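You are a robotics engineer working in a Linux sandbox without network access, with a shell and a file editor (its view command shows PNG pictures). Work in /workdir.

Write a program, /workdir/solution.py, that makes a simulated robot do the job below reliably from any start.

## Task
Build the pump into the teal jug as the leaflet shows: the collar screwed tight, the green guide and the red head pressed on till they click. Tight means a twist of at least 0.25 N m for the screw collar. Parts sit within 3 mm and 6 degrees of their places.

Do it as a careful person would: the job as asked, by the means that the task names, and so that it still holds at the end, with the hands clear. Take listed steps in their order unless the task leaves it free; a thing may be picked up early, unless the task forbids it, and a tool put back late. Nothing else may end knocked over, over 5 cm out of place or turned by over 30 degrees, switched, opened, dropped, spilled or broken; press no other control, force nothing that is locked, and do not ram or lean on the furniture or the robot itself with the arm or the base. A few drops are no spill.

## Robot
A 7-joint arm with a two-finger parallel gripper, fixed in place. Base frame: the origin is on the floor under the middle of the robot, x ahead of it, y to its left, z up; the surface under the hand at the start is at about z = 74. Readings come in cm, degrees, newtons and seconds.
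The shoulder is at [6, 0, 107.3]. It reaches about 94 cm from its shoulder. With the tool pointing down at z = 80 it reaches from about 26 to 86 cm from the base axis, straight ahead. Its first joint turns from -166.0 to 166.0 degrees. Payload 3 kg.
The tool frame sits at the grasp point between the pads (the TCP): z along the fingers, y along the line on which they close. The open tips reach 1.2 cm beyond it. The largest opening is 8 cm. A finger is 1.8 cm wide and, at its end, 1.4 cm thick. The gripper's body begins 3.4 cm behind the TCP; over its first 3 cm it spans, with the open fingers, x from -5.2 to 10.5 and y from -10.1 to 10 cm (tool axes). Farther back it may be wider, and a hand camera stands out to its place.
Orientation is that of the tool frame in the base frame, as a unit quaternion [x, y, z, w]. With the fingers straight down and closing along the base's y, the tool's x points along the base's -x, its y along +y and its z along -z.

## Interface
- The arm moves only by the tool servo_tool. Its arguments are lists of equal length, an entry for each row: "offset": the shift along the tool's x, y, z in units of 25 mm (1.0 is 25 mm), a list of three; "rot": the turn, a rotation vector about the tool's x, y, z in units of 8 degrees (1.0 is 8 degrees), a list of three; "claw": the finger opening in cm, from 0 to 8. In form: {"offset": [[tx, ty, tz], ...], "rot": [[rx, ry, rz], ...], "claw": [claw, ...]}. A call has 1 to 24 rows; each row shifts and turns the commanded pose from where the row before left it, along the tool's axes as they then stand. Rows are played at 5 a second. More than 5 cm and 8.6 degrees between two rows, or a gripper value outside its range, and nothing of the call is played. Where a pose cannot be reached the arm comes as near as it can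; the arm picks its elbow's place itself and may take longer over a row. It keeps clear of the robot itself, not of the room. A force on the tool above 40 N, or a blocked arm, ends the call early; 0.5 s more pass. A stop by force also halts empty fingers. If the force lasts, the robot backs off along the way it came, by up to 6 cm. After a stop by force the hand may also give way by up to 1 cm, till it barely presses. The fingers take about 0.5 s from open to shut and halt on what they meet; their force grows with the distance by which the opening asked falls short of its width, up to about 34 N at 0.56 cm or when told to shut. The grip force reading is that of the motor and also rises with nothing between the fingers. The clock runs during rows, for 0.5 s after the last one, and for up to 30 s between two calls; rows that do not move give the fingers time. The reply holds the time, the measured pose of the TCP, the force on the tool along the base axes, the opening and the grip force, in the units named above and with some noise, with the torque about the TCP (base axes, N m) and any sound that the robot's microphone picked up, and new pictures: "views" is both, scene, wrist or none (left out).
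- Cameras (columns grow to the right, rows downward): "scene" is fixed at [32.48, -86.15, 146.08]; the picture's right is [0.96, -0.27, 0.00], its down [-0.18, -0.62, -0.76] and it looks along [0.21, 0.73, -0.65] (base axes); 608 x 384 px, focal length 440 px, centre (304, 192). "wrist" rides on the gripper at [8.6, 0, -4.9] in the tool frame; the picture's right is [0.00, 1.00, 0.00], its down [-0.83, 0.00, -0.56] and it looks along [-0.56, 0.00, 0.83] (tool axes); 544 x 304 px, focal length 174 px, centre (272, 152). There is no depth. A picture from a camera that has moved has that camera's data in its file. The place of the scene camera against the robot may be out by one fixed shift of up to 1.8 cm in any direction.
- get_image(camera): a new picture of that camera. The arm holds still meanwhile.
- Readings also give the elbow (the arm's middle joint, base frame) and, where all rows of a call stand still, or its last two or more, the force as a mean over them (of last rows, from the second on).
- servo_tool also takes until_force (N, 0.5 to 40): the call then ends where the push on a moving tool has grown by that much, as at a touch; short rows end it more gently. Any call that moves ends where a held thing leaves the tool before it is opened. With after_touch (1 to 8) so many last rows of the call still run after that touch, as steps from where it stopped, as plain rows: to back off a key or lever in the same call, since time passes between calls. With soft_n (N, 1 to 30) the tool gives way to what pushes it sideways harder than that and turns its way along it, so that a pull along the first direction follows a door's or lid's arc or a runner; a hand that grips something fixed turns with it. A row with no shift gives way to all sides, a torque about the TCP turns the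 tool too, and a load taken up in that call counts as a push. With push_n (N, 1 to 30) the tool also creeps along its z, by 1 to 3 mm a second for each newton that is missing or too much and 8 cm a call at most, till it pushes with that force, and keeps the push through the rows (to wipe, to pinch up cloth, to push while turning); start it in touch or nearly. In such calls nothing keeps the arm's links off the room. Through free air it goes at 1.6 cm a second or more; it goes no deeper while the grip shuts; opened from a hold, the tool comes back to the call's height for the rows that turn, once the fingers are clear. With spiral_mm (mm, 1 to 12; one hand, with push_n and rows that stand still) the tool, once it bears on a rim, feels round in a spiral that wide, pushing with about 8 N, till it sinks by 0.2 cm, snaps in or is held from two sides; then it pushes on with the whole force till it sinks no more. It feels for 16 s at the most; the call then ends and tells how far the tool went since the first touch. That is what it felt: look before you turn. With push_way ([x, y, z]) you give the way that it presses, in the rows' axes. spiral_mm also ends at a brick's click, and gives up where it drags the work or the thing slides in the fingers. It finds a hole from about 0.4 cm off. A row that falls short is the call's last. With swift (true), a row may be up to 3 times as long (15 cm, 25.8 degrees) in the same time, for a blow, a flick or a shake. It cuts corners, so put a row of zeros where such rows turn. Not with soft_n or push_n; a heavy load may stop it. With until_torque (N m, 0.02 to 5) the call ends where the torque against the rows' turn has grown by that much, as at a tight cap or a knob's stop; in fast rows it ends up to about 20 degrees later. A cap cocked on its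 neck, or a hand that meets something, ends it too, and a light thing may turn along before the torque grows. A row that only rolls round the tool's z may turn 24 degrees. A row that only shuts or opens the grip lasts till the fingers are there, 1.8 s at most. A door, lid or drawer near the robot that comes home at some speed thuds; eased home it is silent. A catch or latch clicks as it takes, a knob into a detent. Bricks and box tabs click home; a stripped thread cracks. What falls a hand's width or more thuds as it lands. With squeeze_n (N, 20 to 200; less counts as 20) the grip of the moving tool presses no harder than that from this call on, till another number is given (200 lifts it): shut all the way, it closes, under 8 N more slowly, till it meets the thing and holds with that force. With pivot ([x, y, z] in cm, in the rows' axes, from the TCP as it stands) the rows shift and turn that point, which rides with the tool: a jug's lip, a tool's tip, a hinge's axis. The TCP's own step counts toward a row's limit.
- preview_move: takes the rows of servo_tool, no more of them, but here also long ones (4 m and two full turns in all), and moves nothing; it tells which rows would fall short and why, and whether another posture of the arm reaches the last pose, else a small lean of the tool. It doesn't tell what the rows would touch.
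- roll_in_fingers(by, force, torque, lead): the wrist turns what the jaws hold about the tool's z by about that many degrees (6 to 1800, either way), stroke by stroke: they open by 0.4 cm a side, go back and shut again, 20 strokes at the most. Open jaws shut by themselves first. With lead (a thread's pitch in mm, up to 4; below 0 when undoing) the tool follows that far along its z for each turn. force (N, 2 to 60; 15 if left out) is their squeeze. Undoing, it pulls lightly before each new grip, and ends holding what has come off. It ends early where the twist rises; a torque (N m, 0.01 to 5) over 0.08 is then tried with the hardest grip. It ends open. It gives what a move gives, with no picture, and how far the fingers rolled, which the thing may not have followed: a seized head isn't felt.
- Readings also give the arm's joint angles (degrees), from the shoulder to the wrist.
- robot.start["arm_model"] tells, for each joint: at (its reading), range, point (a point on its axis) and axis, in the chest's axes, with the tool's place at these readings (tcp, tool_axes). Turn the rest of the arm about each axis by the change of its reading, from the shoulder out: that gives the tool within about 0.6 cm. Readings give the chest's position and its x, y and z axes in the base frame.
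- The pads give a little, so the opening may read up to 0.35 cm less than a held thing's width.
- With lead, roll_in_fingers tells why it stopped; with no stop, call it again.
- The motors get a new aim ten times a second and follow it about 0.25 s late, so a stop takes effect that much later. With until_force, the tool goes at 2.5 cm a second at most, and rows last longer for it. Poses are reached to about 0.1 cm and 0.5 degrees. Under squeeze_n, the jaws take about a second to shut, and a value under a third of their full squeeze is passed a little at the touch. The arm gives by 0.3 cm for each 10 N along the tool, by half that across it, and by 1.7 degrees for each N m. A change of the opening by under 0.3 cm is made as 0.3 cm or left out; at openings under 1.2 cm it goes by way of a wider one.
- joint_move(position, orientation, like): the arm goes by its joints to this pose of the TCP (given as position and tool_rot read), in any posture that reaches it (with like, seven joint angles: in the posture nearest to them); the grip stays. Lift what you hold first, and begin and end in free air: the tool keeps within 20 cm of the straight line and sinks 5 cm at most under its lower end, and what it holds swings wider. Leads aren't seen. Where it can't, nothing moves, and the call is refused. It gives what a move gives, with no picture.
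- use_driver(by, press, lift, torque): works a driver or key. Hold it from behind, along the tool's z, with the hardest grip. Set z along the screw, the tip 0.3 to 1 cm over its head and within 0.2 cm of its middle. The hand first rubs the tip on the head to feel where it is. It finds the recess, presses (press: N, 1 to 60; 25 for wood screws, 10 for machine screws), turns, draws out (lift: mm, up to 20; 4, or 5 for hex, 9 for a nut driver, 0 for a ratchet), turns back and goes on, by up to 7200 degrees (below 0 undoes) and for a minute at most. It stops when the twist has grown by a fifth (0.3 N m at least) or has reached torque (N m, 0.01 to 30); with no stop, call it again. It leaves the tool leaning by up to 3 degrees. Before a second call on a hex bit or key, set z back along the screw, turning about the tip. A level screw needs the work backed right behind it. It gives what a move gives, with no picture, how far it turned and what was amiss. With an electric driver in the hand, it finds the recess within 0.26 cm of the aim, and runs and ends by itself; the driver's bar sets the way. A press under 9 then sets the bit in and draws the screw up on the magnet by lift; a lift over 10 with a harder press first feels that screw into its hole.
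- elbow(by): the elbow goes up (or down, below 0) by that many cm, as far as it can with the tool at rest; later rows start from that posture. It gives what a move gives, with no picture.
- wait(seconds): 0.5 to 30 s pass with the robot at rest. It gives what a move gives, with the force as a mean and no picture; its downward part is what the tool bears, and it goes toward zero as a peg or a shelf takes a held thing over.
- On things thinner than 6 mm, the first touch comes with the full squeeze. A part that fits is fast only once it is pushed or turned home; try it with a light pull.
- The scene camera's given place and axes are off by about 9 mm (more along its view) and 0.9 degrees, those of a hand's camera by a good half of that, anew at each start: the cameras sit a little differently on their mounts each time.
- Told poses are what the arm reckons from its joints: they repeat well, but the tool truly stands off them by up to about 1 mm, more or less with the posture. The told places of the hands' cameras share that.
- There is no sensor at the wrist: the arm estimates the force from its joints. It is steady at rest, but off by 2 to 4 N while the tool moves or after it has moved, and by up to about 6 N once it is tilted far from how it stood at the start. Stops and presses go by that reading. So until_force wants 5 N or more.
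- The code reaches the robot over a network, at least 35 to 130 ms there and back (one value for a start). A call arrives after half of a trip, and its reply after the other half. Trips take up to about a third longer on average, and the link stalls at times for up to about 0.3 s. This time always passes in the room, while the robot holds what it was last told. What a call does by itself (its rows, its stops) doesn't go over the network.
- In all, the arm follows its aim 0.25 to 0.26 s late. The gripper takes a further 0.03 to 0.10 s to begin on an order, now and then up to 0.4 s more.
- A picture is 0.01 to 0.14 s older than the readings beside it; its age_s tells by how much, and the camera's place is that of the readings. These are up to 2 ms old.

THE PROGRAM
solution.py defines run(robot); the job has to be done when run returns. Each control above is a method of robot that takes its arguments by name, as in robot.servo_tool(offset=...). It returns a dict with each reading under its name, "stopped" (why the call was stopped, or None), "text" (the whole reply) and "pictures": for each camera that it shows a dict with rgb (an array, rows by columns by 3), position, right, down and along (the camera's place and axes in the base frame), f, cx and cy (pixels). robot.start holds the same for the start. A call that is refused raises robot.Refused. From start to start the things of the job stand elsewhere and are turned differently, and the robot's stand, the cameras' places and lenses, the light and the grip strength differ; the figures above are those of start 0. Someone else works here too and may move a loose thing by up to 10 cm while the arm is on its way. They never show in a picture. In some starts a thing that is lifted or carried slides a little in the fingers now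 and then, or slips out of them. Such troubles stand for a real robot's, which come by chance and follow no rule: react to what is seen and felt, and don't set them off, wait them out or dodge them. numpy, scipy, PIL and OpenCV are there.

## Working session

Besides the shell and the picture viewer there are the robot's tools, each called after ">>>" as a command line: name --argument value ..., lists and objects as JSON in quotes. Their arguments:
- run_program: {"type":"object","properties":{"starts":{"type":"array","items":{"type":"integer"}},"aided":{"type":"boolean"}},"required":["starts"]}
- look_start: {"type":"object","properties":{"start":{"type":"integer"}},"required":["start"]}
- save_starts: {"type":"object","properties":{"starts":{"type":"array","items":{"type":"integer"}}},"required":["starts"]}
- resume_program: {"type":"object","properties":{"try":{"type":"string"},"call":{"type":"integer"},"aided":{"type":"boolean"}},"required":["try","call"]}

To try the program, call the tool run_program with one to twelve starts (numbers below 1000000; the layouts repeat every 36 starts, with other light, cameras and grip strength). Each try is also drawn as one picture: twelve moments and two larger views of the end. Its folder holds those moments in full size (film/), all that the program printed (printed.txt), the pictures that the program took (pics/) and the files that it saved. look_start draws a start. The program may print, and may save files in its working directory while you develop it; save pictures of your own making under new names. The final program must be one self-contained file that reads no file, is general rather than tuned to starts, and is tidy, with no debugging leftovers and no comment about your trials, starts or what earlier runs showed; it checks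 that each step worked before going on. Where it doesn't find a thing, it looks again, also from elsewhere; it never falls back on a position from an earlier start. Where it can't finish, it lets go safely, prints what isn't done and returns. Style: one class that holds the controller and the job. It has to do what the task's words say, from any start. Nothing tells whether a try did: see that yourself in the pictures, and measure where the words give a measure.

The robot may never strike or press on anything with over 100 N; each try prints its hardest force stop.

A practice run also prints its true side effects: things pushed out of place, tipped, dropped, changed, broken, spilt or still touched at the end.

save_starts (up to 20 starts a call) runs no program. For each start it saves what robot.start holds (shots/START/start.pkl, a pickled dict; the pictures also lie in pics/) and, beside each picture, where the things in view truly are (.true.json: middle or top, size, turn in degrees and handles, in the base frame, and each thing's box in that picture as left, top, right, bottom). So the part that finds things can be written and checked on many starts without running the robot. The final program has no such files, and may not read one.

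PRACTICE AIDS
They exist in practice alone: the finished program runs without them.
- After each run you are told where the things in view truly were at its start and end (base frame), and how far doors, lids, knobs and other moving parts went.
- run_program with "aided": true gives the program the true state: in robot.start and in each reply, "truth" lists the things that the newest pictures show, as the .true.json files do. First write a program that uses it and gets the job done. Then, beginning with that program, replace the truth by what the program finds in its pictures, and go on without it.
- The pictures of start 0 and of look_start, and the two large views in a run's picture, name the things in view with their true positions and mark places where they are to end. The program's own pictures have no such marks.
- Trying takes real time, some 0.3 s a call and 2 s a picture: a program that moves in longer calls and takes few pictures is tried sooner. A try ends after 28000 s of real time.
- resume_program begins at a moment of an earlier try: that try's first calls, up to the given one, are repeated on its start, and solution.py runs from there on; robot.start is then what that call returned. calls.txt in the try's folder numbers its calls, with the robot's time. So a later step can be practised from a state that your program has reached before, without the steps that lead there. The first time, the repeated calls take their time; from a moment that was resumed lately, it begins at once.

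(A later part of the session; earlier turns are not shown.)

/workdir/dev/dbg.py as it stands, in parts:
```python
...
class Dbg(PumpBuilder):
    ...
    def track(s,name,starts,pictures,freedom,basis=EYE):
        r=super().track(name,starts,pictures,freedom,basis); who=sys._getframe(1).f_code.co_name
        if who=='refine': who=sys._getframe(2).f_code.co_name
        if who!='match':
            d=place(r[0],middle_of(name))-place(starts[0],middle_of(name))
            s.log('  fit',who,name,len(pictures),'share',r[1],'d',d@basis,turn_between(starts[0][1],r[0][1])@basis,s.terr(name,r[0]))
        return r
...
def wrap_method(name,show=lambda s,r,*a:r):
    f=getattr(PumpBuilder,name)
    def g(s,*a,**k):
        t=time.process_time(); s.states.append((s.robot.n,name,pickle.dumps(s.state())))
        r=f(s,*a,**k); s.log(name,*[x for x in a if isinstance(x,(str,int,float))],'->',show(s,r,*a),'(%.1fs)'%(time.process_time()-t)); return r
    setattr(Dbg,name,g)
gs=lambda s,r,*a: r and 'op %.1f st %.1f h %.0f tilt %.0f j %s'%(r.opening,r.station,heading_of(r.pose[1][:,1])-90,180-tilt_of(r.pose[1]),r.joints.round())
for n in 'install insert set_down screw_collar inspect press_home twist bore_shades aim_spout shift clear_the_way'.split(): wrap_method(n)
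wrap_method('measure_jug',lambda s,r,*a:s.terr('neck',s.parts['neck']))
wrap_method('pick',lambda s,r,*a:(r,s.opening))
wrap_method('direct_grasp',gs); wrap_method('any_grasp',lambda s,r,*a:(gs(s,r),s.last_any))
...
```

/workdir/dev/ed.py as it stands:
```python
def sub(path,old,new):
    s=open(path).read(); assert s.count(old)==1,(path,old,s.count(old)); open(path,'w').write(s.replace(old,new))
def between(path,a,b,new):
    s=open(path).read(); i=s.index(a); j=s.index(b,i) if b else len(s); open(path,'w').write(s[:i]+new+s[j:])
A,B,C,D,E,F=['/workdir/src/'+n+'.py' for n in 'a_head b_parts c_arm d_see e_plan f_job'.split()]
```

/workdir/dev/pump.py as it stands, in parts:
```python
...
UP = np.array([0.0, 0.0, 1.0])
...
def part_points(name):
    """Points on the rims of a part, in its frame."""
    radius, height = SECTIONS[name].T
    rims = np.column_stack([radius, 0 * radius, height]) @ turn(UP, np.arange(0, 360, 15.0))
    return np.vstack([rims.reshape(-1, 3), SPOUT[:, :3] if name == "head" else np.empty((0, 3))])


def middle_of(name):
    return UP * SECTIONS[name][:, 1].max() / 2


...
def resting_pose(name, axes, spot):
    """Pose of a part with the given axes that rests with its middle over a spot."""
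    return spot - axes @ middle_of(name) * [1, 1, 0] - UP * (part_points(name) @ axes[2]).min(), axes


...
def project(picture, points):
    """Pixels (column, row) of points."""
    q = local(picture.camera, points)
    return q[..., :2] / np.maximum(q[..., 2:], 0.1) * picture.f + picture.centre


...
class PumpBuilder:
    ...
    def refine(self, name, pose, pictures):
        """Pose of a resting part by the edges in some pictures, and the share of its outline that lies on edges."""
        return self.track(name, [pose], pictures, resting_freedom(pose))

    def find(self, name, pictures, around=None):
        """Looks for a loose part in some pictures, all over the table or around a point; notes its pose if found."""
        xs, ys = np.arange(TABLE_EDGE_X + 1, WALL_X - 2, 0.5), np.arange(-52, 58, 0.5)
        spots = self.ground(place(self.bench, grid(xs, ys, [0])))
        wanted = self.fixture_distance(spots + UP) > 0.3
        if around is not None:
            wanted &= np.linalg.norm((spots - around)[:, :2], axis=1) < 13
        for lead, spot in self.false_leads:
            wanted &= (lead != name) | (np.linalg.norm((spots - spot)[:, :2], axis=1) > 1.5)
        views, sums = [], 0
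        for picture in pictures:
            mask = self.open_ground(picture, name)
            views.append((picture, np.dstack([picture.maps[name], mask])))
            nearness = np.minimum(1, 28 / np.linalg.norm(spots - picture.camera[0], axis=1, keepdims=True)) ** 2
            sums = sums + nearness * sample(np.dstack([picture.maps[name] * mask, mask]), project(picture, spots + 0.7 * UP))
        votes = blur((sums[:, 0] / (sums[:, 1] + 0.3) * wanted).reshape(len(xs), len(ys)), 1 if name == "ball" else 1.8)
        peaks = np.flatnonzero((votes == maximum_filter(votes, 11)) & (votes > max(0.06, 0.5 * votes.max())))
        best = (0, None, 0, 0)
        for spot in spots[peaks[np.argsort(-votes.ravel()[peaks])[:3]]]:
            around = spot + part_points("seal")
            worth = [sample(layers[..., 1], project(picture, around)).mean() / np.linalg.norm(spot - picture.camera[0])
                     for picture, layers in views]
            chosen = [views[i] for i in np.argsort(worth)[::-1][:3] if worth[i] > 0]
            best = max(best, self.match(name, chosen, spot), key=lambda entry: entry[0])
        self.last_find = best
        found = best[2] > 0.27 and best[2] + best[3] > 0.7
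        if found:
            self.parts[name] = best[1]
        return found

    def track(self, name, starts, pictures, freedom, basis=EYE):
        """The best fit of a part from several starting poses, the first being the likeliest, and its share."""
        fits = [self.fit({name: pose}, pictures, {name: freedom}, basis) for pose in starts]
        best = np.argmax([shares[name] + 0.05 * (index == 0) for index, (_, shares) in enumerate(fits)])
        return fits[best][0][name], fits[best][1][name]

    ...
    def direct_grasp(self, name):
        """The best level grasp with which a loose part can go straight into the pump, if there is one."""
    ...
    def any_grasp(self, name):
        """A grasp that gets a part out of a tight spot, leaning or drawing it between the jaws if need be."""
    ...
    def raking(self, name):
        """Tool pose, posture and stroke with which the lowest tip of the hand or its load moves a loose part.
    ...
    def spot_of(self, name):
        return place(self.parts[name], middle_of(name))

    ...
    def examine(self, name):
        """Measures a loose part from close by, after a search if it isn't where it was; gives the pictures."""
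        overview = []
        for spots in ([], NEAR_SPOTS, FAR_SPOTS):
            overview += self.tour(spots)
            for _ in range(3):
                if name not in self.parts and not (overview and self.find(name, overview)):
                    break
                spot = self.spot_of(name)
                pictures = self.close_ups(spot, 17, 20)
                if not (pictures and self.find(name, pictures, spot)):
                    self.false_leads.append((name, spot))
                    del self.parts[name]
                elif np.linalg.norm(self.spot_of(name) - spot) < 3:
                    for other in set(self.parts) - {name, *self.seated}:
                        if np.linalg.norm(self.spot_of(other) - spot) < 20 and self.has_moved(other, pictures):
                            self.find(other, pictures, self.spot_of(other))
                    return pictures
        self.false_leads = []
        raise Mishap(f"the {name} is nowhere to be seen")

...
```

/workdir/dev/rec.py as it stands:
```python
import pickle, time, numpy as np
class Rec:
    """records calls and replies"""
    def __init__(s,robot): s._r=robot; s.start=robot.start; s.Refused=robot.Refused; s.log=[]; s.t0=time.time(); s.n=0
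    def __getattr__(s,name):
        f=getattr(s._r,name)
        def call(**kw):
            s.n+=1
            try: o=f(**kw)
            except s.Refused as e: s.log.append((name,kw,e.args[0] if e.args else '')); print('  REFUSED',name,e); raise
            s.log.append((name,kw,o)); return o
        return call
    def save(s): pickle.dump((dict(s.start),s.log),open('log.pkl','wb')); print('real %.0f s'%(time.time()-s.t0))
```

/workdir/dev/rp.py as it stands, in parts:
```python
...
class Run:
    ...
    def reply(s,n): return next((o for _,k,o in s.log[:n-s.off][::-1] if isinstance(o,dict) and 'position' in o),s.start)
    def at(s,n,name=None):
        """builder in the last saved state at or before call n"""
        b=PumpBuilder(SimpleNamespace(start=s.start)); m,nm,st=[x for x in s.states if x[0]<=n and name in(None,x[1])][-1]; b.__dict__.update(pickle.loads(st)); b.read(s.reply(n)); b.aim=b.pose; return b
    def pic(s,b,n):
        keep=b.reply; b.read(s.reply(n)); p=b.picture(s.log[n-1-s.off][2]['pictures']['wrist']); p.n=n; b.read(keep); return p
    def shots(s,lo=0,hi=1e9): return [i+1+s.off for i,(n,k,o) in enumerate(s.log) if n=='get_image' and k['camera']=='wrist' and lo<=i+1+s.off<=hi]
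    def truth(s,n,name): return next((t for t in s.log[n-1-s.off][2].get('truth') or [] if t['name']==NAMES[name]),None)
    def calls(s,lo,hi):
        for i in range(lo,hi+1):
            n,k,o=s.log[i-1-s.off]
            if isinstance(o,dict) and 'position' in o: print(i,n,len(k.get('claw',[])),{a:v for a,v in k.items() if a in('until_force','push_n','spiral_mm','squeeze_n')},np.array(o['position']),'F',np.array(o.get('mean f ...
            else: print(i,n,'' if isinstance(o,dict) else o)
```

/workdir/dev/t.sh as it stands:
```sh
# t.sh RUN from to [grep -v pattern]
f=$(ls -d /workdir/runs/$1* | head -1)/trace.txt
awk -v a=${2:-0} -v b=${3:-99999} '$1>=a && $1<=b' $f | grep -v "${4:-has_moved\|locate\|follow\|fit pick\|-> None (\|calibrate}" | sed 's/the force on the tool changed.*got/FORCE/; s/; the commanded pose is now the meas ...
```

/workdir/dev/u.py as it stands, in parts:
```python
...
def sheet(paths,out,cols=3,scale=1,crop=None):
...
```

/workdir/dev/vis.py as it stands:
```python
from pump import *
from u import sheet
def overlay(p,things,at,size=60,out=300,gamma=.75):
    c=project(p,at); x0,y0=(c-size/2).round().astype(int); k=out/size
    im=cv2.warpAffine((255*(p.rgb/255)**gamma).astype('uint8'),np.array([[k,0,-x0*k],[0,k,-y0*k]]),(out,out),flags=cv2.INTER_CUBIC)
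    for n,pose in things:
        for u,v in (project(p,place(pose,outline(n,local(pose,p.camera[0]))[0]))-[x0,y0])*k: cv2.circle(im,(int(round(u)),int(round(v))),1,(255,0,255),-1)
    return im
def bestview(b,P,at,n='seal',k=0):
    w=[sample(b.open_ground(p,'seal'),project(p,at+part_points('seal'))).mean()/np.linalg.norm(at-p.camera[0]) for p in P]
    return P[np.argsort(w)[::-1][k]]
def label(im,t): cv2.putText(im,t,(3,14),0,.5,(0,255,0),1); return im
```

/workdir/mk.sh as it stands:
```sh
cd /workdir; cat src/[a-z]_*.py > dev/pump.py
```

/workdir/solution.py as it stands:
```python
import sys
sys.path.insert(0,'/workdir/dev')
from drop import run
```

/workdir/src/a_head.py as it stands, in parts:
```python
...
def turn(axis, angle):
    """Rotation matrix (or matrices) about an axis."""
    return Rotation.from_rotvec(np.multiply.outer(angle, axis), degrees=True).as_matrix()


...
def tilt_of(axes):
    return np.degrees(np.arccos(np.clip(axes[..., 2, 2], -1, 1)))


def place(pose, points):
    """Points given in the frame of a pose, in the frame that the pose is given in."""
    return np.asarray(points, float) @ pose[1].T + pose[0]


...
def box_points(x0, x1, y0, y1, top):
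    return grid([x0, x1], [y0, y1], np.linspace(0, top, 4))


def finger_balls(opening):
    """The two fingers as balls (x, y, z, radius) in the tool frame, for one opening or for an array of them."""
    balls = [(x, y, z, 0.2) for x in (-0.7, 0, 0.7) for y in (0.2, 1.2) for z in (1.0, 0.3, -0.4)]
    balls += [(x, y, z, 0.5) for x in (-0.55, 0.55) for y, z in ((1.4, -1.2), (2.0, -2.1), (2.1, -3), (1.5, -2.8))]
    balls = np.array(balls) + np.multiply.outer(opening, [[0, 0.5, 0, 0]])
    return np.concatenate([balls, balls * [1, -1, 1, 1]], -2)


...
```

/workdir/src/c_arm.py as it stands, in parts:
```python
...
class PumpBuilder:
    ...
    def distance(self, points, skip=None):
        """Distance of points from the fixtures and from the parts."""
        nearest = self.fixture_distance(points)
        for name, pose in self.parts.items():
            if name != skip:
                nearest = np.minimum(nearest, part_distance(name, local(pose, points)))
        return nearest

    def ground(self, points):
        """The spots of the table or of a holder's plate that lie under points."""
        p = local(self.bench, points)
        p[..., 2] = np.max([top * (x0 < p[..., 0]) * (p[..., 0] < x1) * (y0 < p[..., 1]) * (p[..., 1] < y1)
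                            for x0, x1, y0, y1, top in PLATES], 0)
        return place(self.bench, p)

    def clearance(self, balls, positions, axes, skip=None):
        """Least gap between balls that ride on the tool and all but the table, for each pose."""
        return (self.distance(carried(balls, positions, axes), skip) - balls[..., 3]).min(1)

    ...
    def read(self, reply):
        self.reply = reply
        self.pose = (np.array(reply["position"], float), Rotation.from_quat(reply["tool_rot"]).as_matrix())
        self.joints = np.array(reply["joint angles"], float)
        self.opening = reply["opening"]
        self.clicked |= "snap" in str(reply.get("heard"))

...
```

```bash
cd /workdir/dev; export OMP_NUM_THREADS=1
cat > e3.py <<'EOF'
from ed import *
sub(D,'''    def find(self, name, pictures, around=None):''','''    def propped(self, name, pictures):
        """The pose of a loose part that has been found, which may lean on something beside it."""
        pose = self.parts[name]
        if name in ("ball", "spring") or self.distance(place(pose, part_points(name)), name).min() > 0.5:
            return pose
        starts = [resting_pose(name, turn(axis, angle) @ pose[1], self.ground(self.spot_of(name)))
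                  for angle in (11, 24) for axis in turn(UP, np.arange(0, 360, 45))[:, 0]]
        leaning, share = self.track(name, starts, pictures, [0.4, 0.4, 0.3, 6, 6, 5])
        return leaning if share > self.refine(name, pose, pictures)[1] + 0.1 else pose

    def find(self, name, pictures, around=None):''')
sub(F,'''                            self.find(other, pictures, self.spot_of(other))
''','''                            self.find(other, pictures, self.spot_of(other))
                    self.parts[name] = self.propped(name, pictures)
''')
EOF
python e3.py; sh ../mk.sh
cat > q14.py <<'EOF'
from rp import *
for tag,name,ns in [('034_start16','seal',[63,69,75,113,178]),('034_start28','head',[783,793,807,823]),('034_start16','guide',[961,971,990])]:
    R=Run(tag)
    for n in ns:
        b=R.at(n); b.fumbles=[]; P=[R.pic(b,k) for k in R.shots(0,n)[-2:]]; t=R.truth(P[-1].n,name)
        b.parts.pop(name,None); b.find(name,P,np.array(t['centre'])); old=b.parts[name]; t0=time.time(); new=b.propped(name,P)
        off=middle_of(name)+([2.05,0,0] if name=='head' else [0,0,0])
        print(tag,name,n,'true tilt',t['tilt'],'old %.0f'%tilt_of(old[1]),place(old,off)-t['centre'],'%.2f'%b.refine(name,old,P)[1],'new %.0f'%tilt_of(new[1]),place(new,off)-t['centre'],'%.2f'%b.refine(name,new,P)[1],'%.1fs'%(time.time()-t0))
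        b.parts[name]=new
    g=b.direct_grasp(name); print('  direct',gs(b,g)); g=b.any_grasp(name); print('  any',gs(b,g),b.last_any)
    if name=='guide': b.opening=0; p=b.raking(name); print(p and (p[1].round(),p[2]@b.bench[1],180-tilt_of(p[0][1])))
EOF
python q14.py
```

```text
034_start16 seal 63 true tilt 170 old 178 [ 0.08  0.07 -0.25] 0.67 new 178 [ 0.08  0.07 -0.25] 0.67 1.9s
034_start16 seal 69 true tilt 170 old 179 [-0.03  0.04 -0.21] 0.67 new 179 [-0.03  0.04 -0.21] 0.67 1.9s
034_start16 seal 75 true tilt 170 old 178 [-0.03  0.03 -0.22] 0.70 new 178 [-0.03  0.03 -0.22] 0.70 1.8s
034_start16 seal 113 true tilt 170 old 179 [ 0.04  0.1  -0.32] 0.68 new 179 [ 0.04  0.1  -0.32] 0.68 1.9s
034_start16 seal 178 true tilt 169 old 178 [ 0.1   0.06 -0.35] 0.68 new 178 [ 0.1   0.06 -0.35] 0.68 1.9s
  direct None
  any op 4.2 st 0.3 h 49 tilt 32 j [ 80.  41. -11. 133.  14. -25.  10.] (array([ 0.14,  0.  , 32.45,  0.18,  0.31,  0.4 ,  0.58,  0.02,  1.19]), np.float64(0.39830233155823863))
034_start28 head 783 true tilt 21 old 0 [-0.65  1.83 -1.25] 0.55 new 21 [-0.49  1.85 -0.23] 0.83 1.9s
034_start28 head 793 true tilt 21 old 0 [-0.03 -0.01 -1.25] 0.36 new 23 [-0.03 -0.02 -0.01] 0.86 2.2s
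034_start28 head 807 true tilt 21 old 0 [-0.17  0.19 -1.25] 0.51 new 22 [-0.01  0.09 -0.13] 0.91 2.0s
034_start28 head 823 true tilt 21 old 0 [-0.17  0.2  -1.25] 0.59 new 22 [-0.    0.09 -0.11] 0.93 2.1s
  direct op 4.9 st 2.1 h 40 tilt 30 j [ 88.  39. -19. 135.  16. -18.  19.]
  any op 5.6 st 2.1 h 46 tilt 31 j [ 81.  38. -13. 136.  15. -22.  12.] (array([ 0.13,  0.  , 30.93, -0.09,  2.05, -0.  ,  0.58,  0.  ,  2.  ]), np.float64(0.5074726121970923))
034_start16 guide 961 true tilt 0 old 0 [ 0.   -0.07  0.04] 0.94 new 0 [ 0.   -0.07  0.04] 0.94 1.1s
034_start16 guide 971 true tilt 0 old 0 [ 0.02 -0.06  0.04] 0.88 new 0 [ 0.02 -0.06  0.04] 0.88 1.2s
034_start16 guide 990 true tilt 0 old 0 [ 0.01 -0.07  0.04] 0.88 new 0 [ 0.01 -0.07  0.04] 0.88 1.1s
  direct op 4.5 st 1.3 h -170 tilt 45 j [117.  54. -50. 121. -49.   7. -56.]
  any op 8.0 st 1.4 h -186 tilt 48 j [ 93.  45. -22. 109. -59.  38. -45.] (array([  0.48,   0.  , -47.69,   0.06,   1.36,  -0.04,   0.6 ,   2.07,   0.67]), np.float64(0.3682911211381678))
(array([ 86.,  44., -12., 105., -46.,  56., -61.]), array([-8.65,  5.02,  0.  ]), np.float64(46.92048285812908))
```

```bash
cd /workdir/dev; export OMP_NUM_THREADS=1
python - <<'EOF'
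from ed import *
sub(D,"pictures)[1] + 0.1 else pose","pictures)[1] + 0.05 else pose")
sub('/workdir/dev/dbg.py',"aim_spout shift clear_the_way'","aim_spout shift clear_the_way rake'")
sub('/workdir/dev/dbg.py',"wrap_method('pick',","wrap_method('raking',lambda s,r,*a:r and (r[2]@s.bench[1],r[1].round(),180-tilt_of(r[0][1])))\nwrap_method('pick',")
sub('/workdir/dev/dbg.py',"if who!='match':","if who not in('match','propped'):")
EOF
sh ../mk.sh; python q14.py | cut -c1-140 | head -5; sed -i 's/from drop import run/from dbg import run/' ../solution.py; cat ../solution.py
```

```text
034_start16 seal 63 true tilt 170 old 178 [ 0.08  0.07 -0.25] 0.67 new 178 [ 0.08  0.07 -0.25] 0.67 1.8s
034_start16 seal 69 true tilt 170 old 179 [-0.03  0.04 -0.21] 0.67 new 168 [-0.04 -0.03 -0.02] 0.68 1.8s
034_start16 seal 75 true tilt 170 old 178 [-0.03  0.03 -0.22] 0.70 new 178 [-0.03  0.03 -0.22] 0.70 1.7s
034_start16 seal 113 true tilt 170 old 179 [ 0.04  0.1  -0.32] 0.68 new 172 [ 0.01  0.   -0.01] 0.74 1.8s
034_start16 seal 178 true tilt 169 old 178 [ 0.1   0.06 -0.35] 0.68 new 178 [ 0.1   0.06 -0.35] 0.68 1.8s
import sys
sys.path.insert(0,'/workdir/dev')
from dbg import run
```

>>> run_program --starts '[12,17,25,4,8,18,6,11,14,20,23,24]' --aided true

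```text
start 12: the program ran to its end; ended at 1064 s after 676 calls; force stops 0; side effects: none; picture: runs/035_start12/film.png
truly, at the start (base frame, cm): neck seal middle [39.6, 70.4, 74.7], turned -4.0 degrees; pump barrel middle [43.9, 30.1, 75.3], turned -106.0 degrees; pump spring middle [41.5, 59.4, 76.0], turned -126.0 degrees; pump piston middle [52.9, 49.8, 77.5], turned -40.0 degrees; dose ring middle [63.4, 57.8, 74.6], turned -55.0 degrees; screw collar middle [69.7, 26.0, 75.0], turned -104.0 degrees; stem guide middle [72.7, 9.9, 74.8], turned 18.0 degrees; pump head middle [75.4, 31.7, 75.2], turned 156.0 degrees
truly, at the end (base frame, cm): pump barrel middle [61.4, 40.1, 82.8], turned 65.0 degrees; dose ring middle [61.4, 40.1, 91.0], turned -25.0 degrees; screw collar middle [61.4, 40.2, 87.4], turned 172.0 degrees; stem guide middle [61.4, 40.1, 89.5], turned 58.0 degrees; pump head middle [62.7, 38.5, 93.7], turned -50.0 degrees; teal quart jug middle [61.4, 40.2, 81.0], turned -50.0 degrees; pump leaflet middle [82.4, 61.3, 87.3], turned -52.0 degrees
the barrel slipped out of the fingers; trying again
  REFUSED joint_move it found no way there; nothing moved
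the pump is built
real 1605 s
calls 676

start 17: the program ran to its end; ended at 1032 s after 661 calls; force stops 0; side effects: none; picture: runs/035_start17/film.png
truly, at the start (base frame, cm): neck seal middle [88.8, 27.0, 74.7], turned -113.0 degrees; pump barrel middle [74.2, 13.7, 75.3], turned 85.0 degrees; pump spring middle [55.5, 13.2, 76.0], turned -31.0 degrees; pump piston middle [75.5, 26.4, 77.5], turned -14.0 degrees; dose ring middle [62.2, -0.3, 74.6], turned -127.0 degrees; screw collar middle [61.6, 13.1, 75.0], turned 119.0 degrees; stem guide middle [80.2, -20.7, 74.8], turned 75.0 degrees; pump head middle [72.2, -18.6, 75.2], turned 0.0 degrees
truly, at the end (base frame, cm): pump barrel middle [76.9, 0.0, 82.8], turned -32.0 degrees; dose ring middle [76.9, 0.0, 91.0], turned -118.0 degrees; screw collar middle [76.8, 0.0, 87.4], turned -12.0 degrees; stem guide middle [76.9, 0.0, 89.5], turned 105.0 degrees; pump head middle [76.7, -2.0, 93.7], turned -95.0 degrees; teal quart jug middle [76.8, 0.0, 81.0], turned -95.0 degrees; pump leaflet middle [105.7, 4.3, 87.3], turned -97.0 degrees
  REFUSED joint_move it found no way there; nothing moved
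the pump is built
real 1620 s
calls 661

start 25: the program ran to its end; ended at 1118 s after 722 calls; force stops 0; side effects: none; picture: runs/035_start25/film.png
truly, at the start (base frame, cm): neck seal middle [72.3, 12.2, 74.7], turned -14.0 degrees; pump barrel middle [50.3, 25.6, 75.3], turned 140.0 degrees; pump spring middle [56.0, 44.6, 76.0], turned 43.0 degrees; pump piston middle [55.7, 61.8, 77.5], turned 33.0 degrees; dose ring middle [88.9, 26.5, 74.6], turned -118.0 degrees; screw collar middle [82.0, 9.4, 75.0], turned -165.0 degrees; stem guide middle [91.4, 3.4, 74.8], turned 74.0 degrees; pump head middle [72.7, -2.4, 75.2], turned 153.0 degrees
truly, at the end (base frame, cm): dose ring middle [75.5, 26.0, 91.0], turned 137.0 degrees; screw collar middle [75.5, 26.0, 87.4], turned 179.0 degrees; stem guide middle [75.5, 26.0, 89.5], turned 114.0 degrees; pump head middle [76.8, 24.3, 93.7], turned -50.0 degrees; teal quart jug middle [75.5, 26.0, 81.0], turned -50.0 degrees; pump leaflet middle [91.7, 50.0, 87.3], turned -62.0 degrees
  REFUSED joint_move it found no way there; nothing moved
the pump is built
real 1664 s
calls 722

start 4: the program ran to its end; ended at 773 s after 523 calls; force stops 0; side effects: none; picture: runs/035_start4/film.png
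truly, at the start (base frame, cm): neck seal middle [53.7, 27.2, 74.7], turned 96.0 degrees; pump barrel middle [61.7, 45.6, 75.3], turned -179.0 degrees; pump spring middle [78.9, 39.4, 76.0], turned 155.0 degrees; pump piston middle [85.3, 12.0, 77.5], turned 22.0 degrees; dose ring middle [85.3, 4.7, 74.6], turned -8.0 degrees; screw collar middle [65.5, 20.5, 75.0], turned -134.0 degrees; stem guide middle [64.7, -4.9, 74.8], turned -3.0 degrees; pump head middle [70.1, -16.2, 75.2], turned -122.0 degrees
truly, at the end (base frame, cm): pump barrel middle [71.9, 5.0, 82.8], turned 164.0 degrees; dose ring middle [71.9, 5.0, 91.0], turned -148.0 degrees; screw collar middle [71.8, 5.0, 87.4], turned -36.0 degrees; stem guide middle [71.9, 5.0, 89.5], turned -3.0 degrees; pump head middle [71.7, 2.9, 93.7], turned -95.0 degrees; teal quart jug middle [71.8, 5.0, 81.0], turned -95.0 degrees; pump leaflet middle [101.9, -1.0, 87.3], turned -96.0 degrees
the pump is built
real 1173 s
calls 523

start 8: the program ran to its end; ended at 3073 s after 2038 calls; force stops 0; side effects: none; picture: runs/035_start8/film.png
truly, at the start (base frame, cm): neck seal middle [61.0, 40.0, 74.7], turned 155.0 degrees; pump barrel middle [41.0, 45.7, 75.3], turned 80.0 degrees; valve ball middle [29.5, 58.2, 74.6], turned 104.0 degrees; pump spring middle [30.8, 69.2, 76.0], turned -31.0 degrees; pump piston middle [37.7, 61.3, 77.5], turned 45.0 degrees; dose ring middle [70.5, 52.7, 74.6], turned 140.0 degrees; screw collar middle [66.0, 60.1, 75.0], turned 51.0 degrees; stem guide middle [77.1, 22.5, 74.8], turned -134.0 degrees; pump head middle [67.6, 34.9, 75.2], turned -124.0 degrees; teal quart jug middle [54.3, 54.3, 81.0], turned -45.0 degrees
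truly, at the end (base frame, cm): pump barrel middle [54.3, 54.3, 82.8], turned 59.0 degrees; valve ball middle [23.2, 52.9, 74.6], turned 135.0 degrees; pump spring middle [30.8, 69.2, 76.0], turned -31.0 degrees; pump piston middle [37.7, 61.3, 77.5], turned 45.0 degrees; dose ring middle [70.5, 52.7, 74.6], turned 140.0 degrees; pump head middle [67.6, 34.9, 75.2], turned -124.0 degrees; teal quart jug middle [54.3, 54.3, 81.0], turned -45.0 degrees
there is no way to grip the ball; trying again
there is no way to grip the ball; trying again
there is no way to grip the ball; trying again
there is no way to grip the ball; trying again
there is no way to grip the ball; trying again
there is no way to grip the ball; trying again
there is no way to grip the ball; trying again
the tries are used up; not done: ball, spring, piston, collar, guide, ring, head
real 3019 s
calls 2038

start 18: the program ran to its end; ended at 946 s after 619 calls; force stops 1, the hardest at 40 N; side effects: none; picture: runs/035_start18/film.png
truly, at the start (base frame, cm): neck seal middle [19.5, 70.8, 74.7], turned -157.0 degrees; pump barrel middle [39.0, 79.4, 75.4], turned 12.0 degrees; pump spring middle [16.4, 81.2, 76.0], turned 87.0 degrees; pump piston middle [5.9, 70.7, 77.5], turned 55.0 degrees; dose ring middle [43.0, 42.3, 74.6], turned 40.0 degrees; screw collar middle [55.6, 40.4, 75.0], turned -24.0 degrees; stem guide middle [68.8, 28.9, 74.8], turned 12.0 degrees; pump head middle [76.3, 40.8, 75.2], turned 94.0 degrees
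truly, at the end (base frame, cm): dose ring middle [47.2, 54.3, 91.0], turned 40.0 degrees; screw collar middle [47.2, 54.3, 87.4], turned -140.0 degrees; stem guide middle [47.2, 54.3, 89.5], turned 51.0 degrees; pump head middle [48.6, 52.7, 93.7], turned -51.0 degrees; teal quart jug middle [47.2, 54.3, 81.0], turned -50.0 degrees; pump leaflet middle [69.9, 71.8, 87.3], turned -51.0 degrees
  REFUSED joint_move it found no way there; nothing moved
the piston slipped out of the fingers; trying again
the pump is built
real 1618 s
calls 619

start 6: the program ran to its end; ended at 805 s after 516 calls; force stops 1, the hardest at 40 N; side effects: none; picture: runs/035_start6/film.png
truly, at the start (base frame, cm): neck seal middle [43.0, 53.7, 74.7], turned 85.0 degrees; pump barrel middle [53.2, 46.6, 75.3], turned 104.0 degrees; valve ball middle [55.6, 59.3, 74.6], turned 64.0 degrees; pump spring middle [72.3, 55.1, 76.0], turned 73.0 degrees; pump piston middle [73.7, 41.6, 77.5], turned 61.0 degrees; dose ring middle [73.8, 30.1, 74.6], turned -139.0 degrees; screw collar middle [57.3, 20.7, 75.0], turned 59.0 degrees; stem guide middle [71.3, 21.4, 74.8], turned 128.0 degrees; pump head middle [68.5, 14.9, 75.2], turned 1.0 degrees; teal quart jug middle [61.8, 35.0, 81.0], turned -90.0 degrees
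truly, at the end (base frame, cm): pump barrel middle [61.8, 35.0, 82.8], turned 160.0 degrees; dose ring middle [61.8, 35.0, 91.0], turned -75.0 degrees; screw collar middle [61.8, 35.0, 87.4], turned -135.0 degrees; stem guide middle [61.8, 35.0, 89.5], turned -161.0 degrees; pump head middle [61.6, 32.9, 93.7], turned -95.0 degrees; teal quart jug middle [61.8, 35.0, 81.0], turned -95.0 degrees; pump leaflet middle [88.8, 26.9, 87.3], turned -85.0 degrees
the pump is built
real 1236 s
calls 516

start 11: the program ran to its end; ended at 1106 s after 760 calls; force stops 0; side effects: none; picture: runs/035_start11/film.png
truly, at the start (base frame, cm): neck seal middle [63.9, 22.1, 74.7], turned -123.0 degrees; pump barrel middle [74.5, 45.6, 75.3], turned 98.0 degrees; pump spring middle [82.7, 6.4, 76.0], turned 129.0 degrees; pump piston middle [77.3, 32.2, 77.5], turned -139.0 degrees; dose ring middle [55.0, 7.3, 74.6], turned 19.0 degrees; screw collar middle [44.2, -15.7, 75.0], turned -143.0 degrees; stem guide middle [79.6, -10.3, 74.8], turned 15.0 degrees; pump head middle [68.3, -14.9, 75.2], turned 54.0 degrees; teal quart jug middle [66.8, 5.0, 81.0], turned -90.0 degrees
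truly, at the end (base frame, cm): dose ring middle [66.8, 4.9, 91.0], turned -140.0 degrees; screw collar middle [66.8, 5.0, 87.4], turned 64.0 degrees; stem guide middle [66.8, 5.0, 89.5], turned 24.0 degrees; pump head middle [66.6, 2.9, 93.7], turned -95.0 degrees; teal quart jug middle [66.8, 5.0, 81.0], turned -95.0 degrees; pump leaflet middle [97.4, -3.6, 87.3], turned -96.0 degrees
the collar can't go in as it is held; trying again
the collar isn't tight; trying again
the guide slipped out of the fingers; trying again
the ring slipped out of the fingers; trying again
the head slipped out of the fingers; trying again
the pump is built
real 1885 s
calls 760

start 14: the program ran to its end; ended at 1002 s after 640 calls; force stops 4, the hardest at 52 N; side effects: none; picture: runs/035_start14/film.png
truly, at the start (base frame, cm): neck seal middle [38.6, 41.7, 74.7], turned 29.0 degrees; pump barrel middle [55.8, 62.0, 75.3], turned -54.0 degrees; pump spring middle [36.3, 51.8, 76.0], turned 109.0 degrees; pump piston middle [43.5, 74.7, 77.5], turned 165.0 degrees; dose ring middle [70.4, 37.5, 74.6], turned -19.0 degrees; screw collar middle [51.8, 39.9, 75.0], turned 123.0 degrees; stem guide middle [74.5, 29.8, 74.8], turned 28.0 degrees; pump head middle [59.8, 18.0, 75.2], turned -88.0 degrees; teal quart jug middle [61.4, 47.2, 81.0], turned -45.0 degrees
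truly, at the end (base frame, cm): dose ring middle [61.4, 47.2, 91.0], turned -29.0 degrees; screw collar middle [61.4, 47.2, 87.4], turned -113.0 degrees; stem guide middle [61.5, 47.2, 89.5], turned 39.0 degrees; pump head middle [62.8, 45.6, 93.7], turned -50.0 degrees; teal quart jug middle [61.4, 47.2, 81.0], turned -50.0 degrees; pump leaflet middle [73.4, 72.4, 87.3], turned -46.0 degrees
the piston slipped out of the fingers; trying again
the hand met something on its way up; trying again
the hand met something on its way up; trying again
the piston slipped out of the fingers; trying again
the pump is built
real 1611 s
calls 640

start 20: the program ran to its end; ended at 797 s after 511 calls; force stops 0; side effects: none; picture: runs/035_start20/film.png
truly, at the start (base frame, cm): neck seal middle [82.9, 2.6, 74.7], turned -180.0 degrees; pump barrel middle [79.5, 21.6, 75.3], turned -92.0 degrees; valve ball middle [60.0, 35.0, 74.6], turned -62.0 degrees; pump spring middle [66.1, 40.1, 76.0], turned -110.0 degrees; pump piston middle [73.3, 26.9, 77.5], turned 26.0 degrees; dose ring middle [53.0, 14.2, 74.6], turned 60.0 degrees; screw collar middle [45.7, 0.9, 75.0], turned -2.0 degrees; stem guide middle [61.1, -1.1, 74.8], turned 99.0 degrees; pump head middle [67.1, -11.1, 75.2], turned 97.0 degrees
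truly, at the end (base frame, cm): pump barrel middle [71.9, 10.0, 82.8], turned 149.0 degrees; dose ring middle [71.9, 10.0, 91.0], turned 60.0 degrees; screw collar middle [71.8, 10.0, 87.4], turned -156.0 degrees; stem guide middle [71.9, 10.0, 89.5], turned 116.0 degrees; pump head middle [71.7, 7.9, 93.7], turned -95.0 degrees; teal quart jug middle [71.8, 10.0, 81.0], turned -95.0 degrees; pump leaflet middle [102.8, 11.4, 87.3], turned -95.0 degrees
the pump is built
real 1284 s
calls 511

start 23: the program ran to its end; ended at 764 s after 507 calls; force stops 1, the hardest at 40 N; side effects: none; picture: runs/035_start23/film.png
truly, at the start (base frame, cm): neck seal middle [15.6, -47.7, 74.7], turned 20.0 degrees; pump barrel middle [68.6, -61.7, 75.3], turned 18.0 degrees; pump spring middle [27.9, -42.7, 76.0], turned -8.0 degrees; pump piston middle [51.2, -71.2, 77.5], turned -17.0 degrees; dose ring middle [17.6, -56.8, 74.6], turned -70.0 degrees; screw collar middle [18.6, -66.9, 75.0], turned -45.0 degrees; stem guide middle [6.5, -38.6, 74.8], turned -13.0 degrees; pump head middle [10.6, -56.7, 75.2], turned -79.0 degrees
truly, at the end (base frame, cm): dose ring middle [29.9, -56.8, 91.0], turned -77.0 degrees; screw collar middle [30.0, -56.8, 87.4], turned 13.0 degrees; stem guide middle [29.9, -56.8, 89.5], turned 16.0 degrees; pump head middle [27.9, -56.6, 93.7], turned 175.0 degrees; teal quart jug middle [30.0, -56.8, 81.0], turned 175.0 degrees; pump leaflet middle [23.3, -83.2, 87.3], turned -175.0 degrees
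the head slipped out of the fingers; trying again
the pump is built
real 1136 s
calls 507

start 24: the program ran to its end; ended at 826 s after 541 calls; force stops 1, the hardest at 40 N; side effects: none; picture: runs/035_start24/film.png
truly, at the start (base frame, cm): neck seal middle [71.8, 46.7, 74.7], turned -125.0 degrees; pump barrel middle [42.3, 42.9, 75.3], turned -7.0 degrees; valve ball middle [46.7, 45.7, 75.2], turned 161.0 degrees; pump spring middle [64.7, 58.6, 76.0], turned 68.0 degrees; pump piston middle [29.1, 66.5, 77.5], turned -140.0 degrees; dose ring middle [61.4, 54.2, 74.6], turned -45.0 degrees; screw collar middle [66.9, 36.8, 75.0], turned 159.0 degrees; stem guide middle [78.7, 25.5, 74.8], turned 34.0 degrees; pump head middle [56.6, 31.8, 75.2], turned 46.0 degrees
truly, at the end (base frame, cm): pump barrel middle [54.3, 47.2, 82.8], turned 29.0 degrees; dose ring middle [54.3, 47.2, 91.0], turned -134.0 degrees; screw collar middle [54.3, 47.2, 87.4], turned -69.0 degrees; stem guide middle [54.3, 47.2, 89.5], turned 74.0 degrees; pump head middle [55.6, 45.6, 93.7], turned -50.0 degrees; teal quart jug middle [54.3, 47.2, 81.0], turned -50.0 degrees; pump leaflet middle [74.8, 67.9, 87.3], turned -48.0 degrees
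the pump is built
real 1224 s
calls 541
```

```bash
cd /workdir/dev; sh t.sh 035_start8 0 260 | grep -v "find [^b]\|find barrel" | head -70
```

```text
 37 find ball 9 True 1.09=0.74+0.64 (([-14.67, 20.29, 0.65]), 'err [ 0.1 -0.02 0.07] tilt 0.0/0')
 37 direct_grasp seal -> op 5.0 st 1.4 h 70 tilt 0 j [ 36. 49. -0. 94. -0. 38. -34.]
 37 direct_grasp barrel -> op 3.8 st 7.4 h -190 tilt 0 j [ 52. 36. -0. 119. -0. 25. -119.]
 37 direct_grasp ball -> op 2.6 st 0.7 h 80 tilt 0 j [ 68. 42. -0. 107. -0. 30. -12.]
 37 direct_grasp spring -> op 3.2 st 3.3 h 90 tilt 0 j [ 70. 55. -0. 77. -0. 48. -20.]
 37 direct_grasp piston -> op 2.3 st 5.2 h 90 tilt 0 j [ 63. 46. -0. 92. -0. 42. -27.]
 37 any_grasp collar -> (None, (([ 0.19, 0. , 29.06, 23.19, 1.7 , 0.54, 0.9 , -1.41, 1.07]), (-0.53)))
 37 any_grasp collar -> ('op 5.5 st 1.7 h -125 tilt 20 j [ 42. 81. 4. 38. 9. 44. -197.]', (([ 0.65, 0. , -19.42, -6.25, 1.7 , -0.14, 0.57, 0.01, 0.73]), (0.06)))
 43 any_grasp collar -> ('op 8.0 st 1.7 h -132 tilt 16 j [ 42. 83. 2. 33. 3. 49. -187.]', (([ 0.63, 0. , -15.4 , -3.51, 1.7 , 0.45, 0.55, -1.39, 1.74]), (0.19)))
 51 fit measure_grip collar 1 share 0.56 d [ 0.08 -0.02 0.01] [ 0.08 -0. -0.02] err [-0.14 -0.1 -0.06] tilt 3.7/0
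 52 pick collar -> (True, 4.67)
 59 let_go -> [ 0.95 -29.02 0.09]
 59 shift collar -> True
 59 direct_grasp guide -> op 4.5 st 1.3 h 50 tilt 0 j [ 18. 60. -0. 71. -0. 49. -32.]
 59 direct_grasp ring -> op 3.4 st 0.8 h 90 tilt 25 j [ 33. 77. 8. 45. 18. 45. -68.]
 59 direct_grasp head -> op 4.9 st 2.1 h 60 tilt 0 j [ 30. 55. -0. 79. -0. 45. -30.]
 65 direct_grasp seal -> op 5.0 st 1.4 h 70 tilt 0 j [ 36. 49. -0. 94. -0. 38. -34.]
 72 fit measure_grip seal 1 share 0.83 d [ 0.01 -0. -0. ] [-0.02 -0. -0. ] err [-0.03 0.04 -0.03] tilt 0.1/0
 73 pick seal -> (True, 3.63)
 78 fit measure_grip seal 1 share 0.81 d [ 0. 0. -0.01] [-0.02 0.12 0. ] err [ 0.01 -0.03 0.01] tilt 0.1/0
 86 let_go -> [ 0.04 -0.02 13.1 ]
 89 | stopped in row 10: FORCE z 15.81 F [-1.1 0.2 1.3]
 91 push 30 -> [ 0.06 -0.01 14.9 ]
 98 fit inspect seal 2 share 0.90 d [ 0.1 0.06 -0.01] [-0.28 -0.21 -0. ] err [ 0.03 -0.07 0.07] tilt 0.4/0
 98 inspect seal -> -0.01
 104 direct_grasp barrel -> op 3.8 st 7.4 h -190 tilt 0 j [ 52. 36. -0. 119. -0. 25. -119.]
 112 fit measure_grip barrel 1 share 0.84 d [ 0.03 0.02 -0.01] [-0. 0.02 0.34] err [ 0.02 -0.02 0.01] tilt 83.4/84
 113 pick barrel -> (True, 2.45)
 118 fit measure_grip barrel 1 share 0.88 d [ 0.08 -0.03 -0.5 ] [-0.21 0.77 0.13] err [ 0.12 -0.07 -0.04] tilt 0.7/0
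 125 let_go -> [0.15 0.14 6.98]
 132 push 30 -> [ 0.2 0.06 16.58]
 139 fit inspect barrel 2 share 0.90 d [-0.08 -0.07 0.06] [-0.31 -0.01 -0. ] err [ 0.04 -0.03 0.06] tilt 0.3/0
 139 inspect barrel -> 0.06
 142 bore_shades -> [-2.45 -2.39 -1.97 -1.94 -1.92 -1.88 -1.87 -1.96 -2.07 -0.94 -0.39 -0.51]
 148 find ball 2 True 1.22=0.83+0.73 (([-14.72, 20.34, 0.65]), 'err [ 0.03 -0.02 0.07] tilt 0.0/0')
 148 pick ball -> (False, 1.41)
 154 find ball 2 True 1.18=0.82+0.69 (([-14.75, 20.33, 0.65]), 'err [ 0.02 -0.05 0.07] tilt 0.0/0')
 154 any_grasp ball -> ('op 2.0 st 0.7 h -8 tilt 0 j [ 68. 42. 0. 107. 0. 30. 76.]', (([ 0.98, 0. , -0.06, -0.07, 0.65, -0.01, 0.68, 0.01, 0.68]), (0.42)))
 161 fit measure_grip ball 1 share 0.74 d [-0.02 0. -0. ] [0. 0. 0.] err [-0.01 -0.01 0.07] tilt 0.3/0
 162 pick ball -> (True, 1.12)
 169 let_go -> [-31.13 -1.53 0.1 ]
 175 find ball 2 True 1.16=0.81+0.68 (([-23.06, 21.03, 0.65]), 'err [-0.04 -0.04 0.07] tilt 0.0/1')
 175 pick ball -> (False, 2.13)
 181 find ball 2 True 1.10=0.84+0.60 (([-23.01, 21.04, 0.65]), 'err [-0.01 -0.01 0.07] tilt 0.0/1')
 181 any_grasp ball -> ('op 3.3 st 0.7 h -103 tilt 0 j [ 72. 35. 0. 124. 0. 22. -185.]', (([ 0.71, 0. , -0.1 , -0.01, 0.65, 0. , 0.67, 0.01, 2. ]), (0.40)))
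 188 fit measure_grip ball 1 share 0.59 d [ 0.01 -0.01 -0. ] [ 0. 0. -0.] err [ 0.04 -0.01 0.07] tilt 0.1/0
 189 pick ball -> (True, 1.12)
 196 let_go -> [-31.21 -1.51 0.08]
 202 find ball 2 True 1.14=0.78+0.67 (([-23.06, 21.09, 0.65]), 'err [ 0.02 -0. 0.07] tilt 0.0/1')
 202 pick ball -> (False, 2.13)
 208 find ball 2 True 1.15=0.77+0.68 (([-23.09, 21.09, 0.65]), 'err [ 0. -0.02 0.07] tilt 0.0/1')
 208 any_grasp ball -> ('op 2.0 st 0.7 h 55 tilt 0 j [ 72. 35. 0. 124. 0. 22. 17.]', (([ 0.15, 0. , 0.08, 0.06, 0.65, -0. , 0.68, -0.01, 0.68]), (0.43)))
 215 fit measure_grip ball 1 share 0.61 d [ 0.02 -0.01 -0. ] [ 0. -0. -0.] err [-0.02 -0.03 0.07] tilt 0.4/1
 216 pick ball -> (True, 1.12)
 223 let_go -> [-31.09 -1.49 0.18]
 229 find ball 2 True 1.14=0.81+0.66 (([-23.02, 21.02, 0.65]), 'err [ 0. -0.02 0.07] tilt 0.0/0')
 229 pick ball -> (False, 2.11)
 235 find ball 2 True 1.17=0.81+0.69 (([-23.01, 20.99, 0.65]), 'err [ 0.03 -0.04 0.07] tilt 0.0/0')
 235 any_grasp ball -> ('op 3.3 st 0.7 h -174 tilt 0 j [ 72. 35. -0. 124. -1. 22. -113.]', (([ 0.52, 0. , -0.43, 0.02, 0.65, 0. , 0.68, -0. , 1.97]), (0.40)))
 242 fit measure_grip ball 1 share 0.65 d [ 0.01 -0.01 -0. ] [ 0. -0. -0.] err [0.02 0.01 0.07] tilt 0.5/0
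 243 pick ball -> (True, 1.12)
 250 let_go -> [-31.13 -1.57 -0. ]
 256 find ball 2 True 1.12=0.80+0.64 (([-23.18, 20.89, 0.65]), 'err [-0.02 -0.03 0.07] tilt 0.0/3')
 256 pick ball -> (False, 2.13)
```

```bash
cd /workdir/dev; n=$(grep "install spring" ../runs/035_start14/trace.txt | awk '{print $1}' | head -1); sh t.sh 035_start14 $n $((n+130)) | head -70
```

```text
 270 bore_shades -> [-1.31 -0.97 -0.67 -0.6 -0.61 -0.78 -1.94 -1.15 -0.63 -0.2 0.01 -0.06]
 270 inspect spring -> 0.00
 276 find piston 2 True 1.30=0.77+0.84 (([ 7.36, 32.08, 3.5 ]), 'err [ 0.03 -0.01 0.09] tilt 0.0/0')
 276 direct_grasp piston -> op 2.3 st 6.2 h -260 tilt 15 j [ 60. 77. 3. 36. 8. 56. -43.]
 282 | stopped in row 4: the force on the tool passed its limit at 47 N (the readings are from after the stop) z 7.02 F [ 7.2 12.2 -1.7]
 283 fit measure_grip piston 1 share 0.00 d [0. 0. 0.] [0. 0. 0.] 
 284 | stopped in row 3: the force on the tool passed its limit at 52 N (the readings are from after the stop) z 7.11 F [10.3 20.6 -0.5]
 285 pick piston -> (True, 0.97)
 286 | stopped in row 2: the force on the tool passed its limit at 49 N (the readings are from after the stop) z 7.15 F [ 5.3 7.2 -1.3]
 288 | stopped in row 2: the force on the tool passed its limit at 40 N (the readings are from after the stop) z 7.55 F [-0.4 2.5 2.6]
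 296 let_go -> [-24.78 4.9 0.06]
 302 find piston 2 True 1.41=0.89+0.88 (([-14.04, 21.06, 3.5 ]), 'err [0.03 0.06 0.1 ] tilt 0.0/0')
 302 direct_grasp piston -> op 2.3 st 5.2 h 90 tilt 0 j [ 60. 34. -0. 114. -0. 32. -30.]
 309 fit measure_grip piston 1 share 0.93 d [ 0.05 0.03 -0. ] [ 0.07 -0.05 0.01] err [0.08 0.11 0.09] tilt 0.1/1
 310 pick piston -> (True, 1.03)
 312 | heard: thud, thud | stopped: the held thing left the tool z 26.20 F [ 6.5 -2.1 -3.7]
 319 find piston 2 True 1.32=0.88+0.88 (([-16.44, 23.48, 0.76]), 'err [0.03 0.06 0.06] tilt 95.5/95')
 325 find piston 2 True 1.31=0.87+0.88 (([-16.43, 23.49, 0.74]), 'err [0.03 0.08 0.04] tilt 95.3/95')
 325 direct_grasp piston -> op 2.3 st 5.2 h -0 tilt 0 j [ 64. 37. -0. 118. -0. 25. 64.]
 332 fit measure_grip piston 1 share 0.91 d [ 0.01 -0.02 -0. ] [ 0. 0.03 -0.32] err [0.04 0.06 0.03] tilt 94.3/95
 333 pick piston -> (True, 0.91)
 338 fit measure_grip piston 1 share 0.84 d [-0.01 0.04 0.06] [0. 1.5 0. ] err [0.07 0. 0.15] tilt 1.2/1
 346 let_go -> [ 0.26 0.09 13.32]
 351 | stopped in row 10: FORCE z 21.62 F [0.1 0.8 1.2]
 353 push 30 -> [ 0.29 0.24 20.8 ]
 360 fit inspect piston 2 share 0.92 d [ 0.12 0.04 -0.03] [-0.1 0.3 -0. ] err [ 0.1 -0.02 0.04] tilt 0.3/0
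 360 inspect piston -> -0.03
 369 find collar 2 True 1.21=0.50+0.88 (([-11.97, 1.69, 1. ]), 'err [0.02 0.06 0.09] tilt 0.0/0')
 369 direct_grasp collar -> op 6.0 st 1.4 h -150 tilt 35 j [ 54. 44. -9. 128. 11. -25. -173.]
 377 fit measure_grip collar 1 share 0.69 d [0.03 0. 0. ] [ 0.01 -0.02 -0.01] err [0.02 0.02 0.09] tilt 0.1/0
 378 pick collar -> (True, 4.67)
 383 fit measure_grip collar 1 share 0.84 d [ 0.02 0. -0.02] [-0.01 -0.26 -0. ] err [0.05 0.02 0.07] tilt 0.2/0
 386 | stopped in row 23: FORCE z 15.32 F [-1.3 1.1 -0.9]
 390 let_go -> [ 0.03 0.02 13.15]
 390 stroke_range -> ((250.0), 140.0, ([ -0.42, 47.47, 40.77, 105.83, -25.14, 9.45, -203. ]))
 397 orbit -70 7 -> True [ 0.21 0.02 14.65] M [-0.06, -0.38, 0.11]
 398 orbit -60.00 7 -> True [ 0.14 -0.07 14.58] M [0.03, 0.1, 0.09]
 399 stroke 140.00 -> ((13.02), 0.0)
```

```bash
cd /workdir/dev; n=$(grep "install piston" ../runs/035_start11/trace.txt | awk '{print $1}' | head -1); sh t.sh 035_start11 $n $((n+215)) | grep -v "orbit" | head -70
```

```text
 248 fit inspect piston 2 share 0.89 d [-0.13 -0.06 -0.04] [-0.43 0.56 0. ] err [-0.01 -0.03 -0.06] tilt 0.7/0
 248 inspect piston -> -0.04
 254 find collar 2 True 1.03=0.48+0.71 (([-22.7 , -20.52, 1. ]), 'err [0.04 0.08 0.01] tilt 0.0/0')
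 254 direct_grasp collar -> op 6.0 st 1.4 h 10 tilt 35 j [-13. 30. -4. 128. -16. 55. -13.]
 261 fit measure_grip collar 1 share 0.71 d [ 0.01 -0. 0. ] [-0.04 -0.02 -0.01] err [0.04 0.01 0.01] tilt 0.1/0
 262 pick collar -> (True, 4.65)
 269 let_go -> [-17.03 -24.11 0.04]
 275 find collar 2 True 1.11=0.42+0.82 (([-17.24, -24.01, 1. ]), 'err [0.03 0.02 0.01] tilt 0.0/0')
 275 direct_grasp collar -> op 6.0 st 1.4 h 10 tilt 35 j [-15. 37. -4. 115. -16. 61. -17.]
 282 fit measure_grip collar 1 share 0.72 d [-0.01 -0.01 0. ] [-0.03 -0.04 0. ] err [0.03 0.02 0.01] tilt 0.1/0
 283 pick collar -> (True, 4.65)
 288 fit measure_grip collar 1 share 0.82 d [-0.02 0. -0.01] [ 0.01 -0.26 0. ] err [ 0.02 0.07 -0.07] tilt 0.5/0
 291 | stopped in row 23: FORCE z 15.16 F [0.5 1. 1.5]
 295 let_go -> [-0.02 -0.07 13.19]
 295 stroke_range -> ((135.0), 220.0, ([ 20.33, 22.67, -13.94, 123.21, -61.88, 25.28, -71.52]))
 305 stroke 220.00 -> ((13.01), 0.0)
 315 stroke 220.00 -> ((12.83), 0.0)
 325 stroke 220.00 -> ((12.66), 0.0)
 340 twist -> -0.03
 346 twist -> -0.01
 346 stroke 220.00 -> ((12.40), (-0.01))
 354 | stopped in row 4: the torque grew by the amount asked z 14.00 F [ 1.6 -2.1 -0.6]
 360 twist -> 0.08
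 366 twist -> -0.23
 366 stroke 220.00 -> (12.35, (0.31))
 372 | stopped in row 2: the torque grew by the amount asked z 14.04 F [ 1.4 0.5 -0.6]
 378 twist -> 0.04
 384 twist -> -0.14
 384 stroke 220.00 -> (12.35, (0.18))
 390 | stopped in row 2: the torque grew by the amount asked z 14.05 F [5.4 0.2 1.2]
 396 twist -> 0.16
 402 twist -> -0.07
 402 stroke 220.00 -> (12.35, (0.22))
 408 | stopped in row 2: the torque grew by the amount asked z 14.03 F [-0.5 0.7 0.4]
 414 twist -> -0.07
 420 twist -> -0.09
 420 stroke 220.00 -> (12.35, (0.01))
 426 | stopped in row 2: the torque grew by the amount asked z 14.03 F [2.3 0.1 0.8]
 432 twist -> 0.00
 438 twist -> -0.15
 438 stroke 220.00 -> (12.35, (0.15))
 444 | stopped in row 2: the torque grew by the amount asked z 14.02 F [-2. 0.9 3.8]
 450 twist -> -0.08
 456 twist -> -0.09
 456 stroke 220.00 -> (12.35, (0.01))
```

```bash
cd /workdir/dev; export OMP_NUM_THREADS=1; cat > q15.py <<'EOF'
from rp import *
R=Run('035_start14'); R.calls(279,288); b=R.at(280,'pick'); ims=[]
for n in R.shots(270,284)[-4:]:
    p=R.pic(b,n); im=overlay(p,[],place(b.bench,[7.4,31,6]),150,400); c=project(p,place(b.bench,[7.4,31,6])); 
    for u,v in (project(p,place(b.bench,box_points(*STAND[0])))-(c-75).round())*400/150: cv2.circle(im,(int(u),int(v)),3,(255,0,255),-1)
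    ims.append(im)
sheet(ims,'m.png',cols=4)
b.read(R.reply(282)); b.parts.pop('piston')
for op in (2.3,1.6,1.0): print(op,b.clearance(finger_balls(op),b.pose[0][None],b.pose[1][None]),b.clearance(HAND,b.pose[0][None],b.pose[1][None]))
EOF
python q15.py
```

```text
279 servo_tool 2 {} [43.95 74.99 84.88] F [-0.2 -0.3 -0.5] op 2.28  
280 get_image 
281 servo_tool 10 {'until_force': 10} [43.89 75.14 81.02] F [0.3 7.  2.4] op 2.29  
282 servo_tool 5 {'squeeze_n': 30} [44.39 75.23 81.02] F [15.58 24.39 -0.6 ] op 0.97  stopped in row 4: the force on the tool 
283 get_image 
284 servo_tool 3 {} [44.32 75.22 81.11] F [10.3 20.6 -0.5] op 0.97  stopped in row 3: the force on the tool 
285 servo_tool 5 {} [44.32 75.22 81.11] F [10.42 20.79 -0.51] op 0.97  
286 servo_tool 6 {} [44.3  75.2  81.15] F [ 5.3  7.2 -1.3] op 0.97  stopped in row 2: the force on the tool 
287 servo_tool 5 {} [44.3  75.21 81.15] F [ 4.69  6.6  -1.27] op 0.97  
288 servo_tool 4 {} [44.15 75.14 81.55] F [-0.4  2.5  2.6] op 0.96  stopped in row 2: the force on the tool 
2.3 [0.32] [1.84]
1.6 [0.44] [1.84]
1.0 [0.2] [1.84]
```

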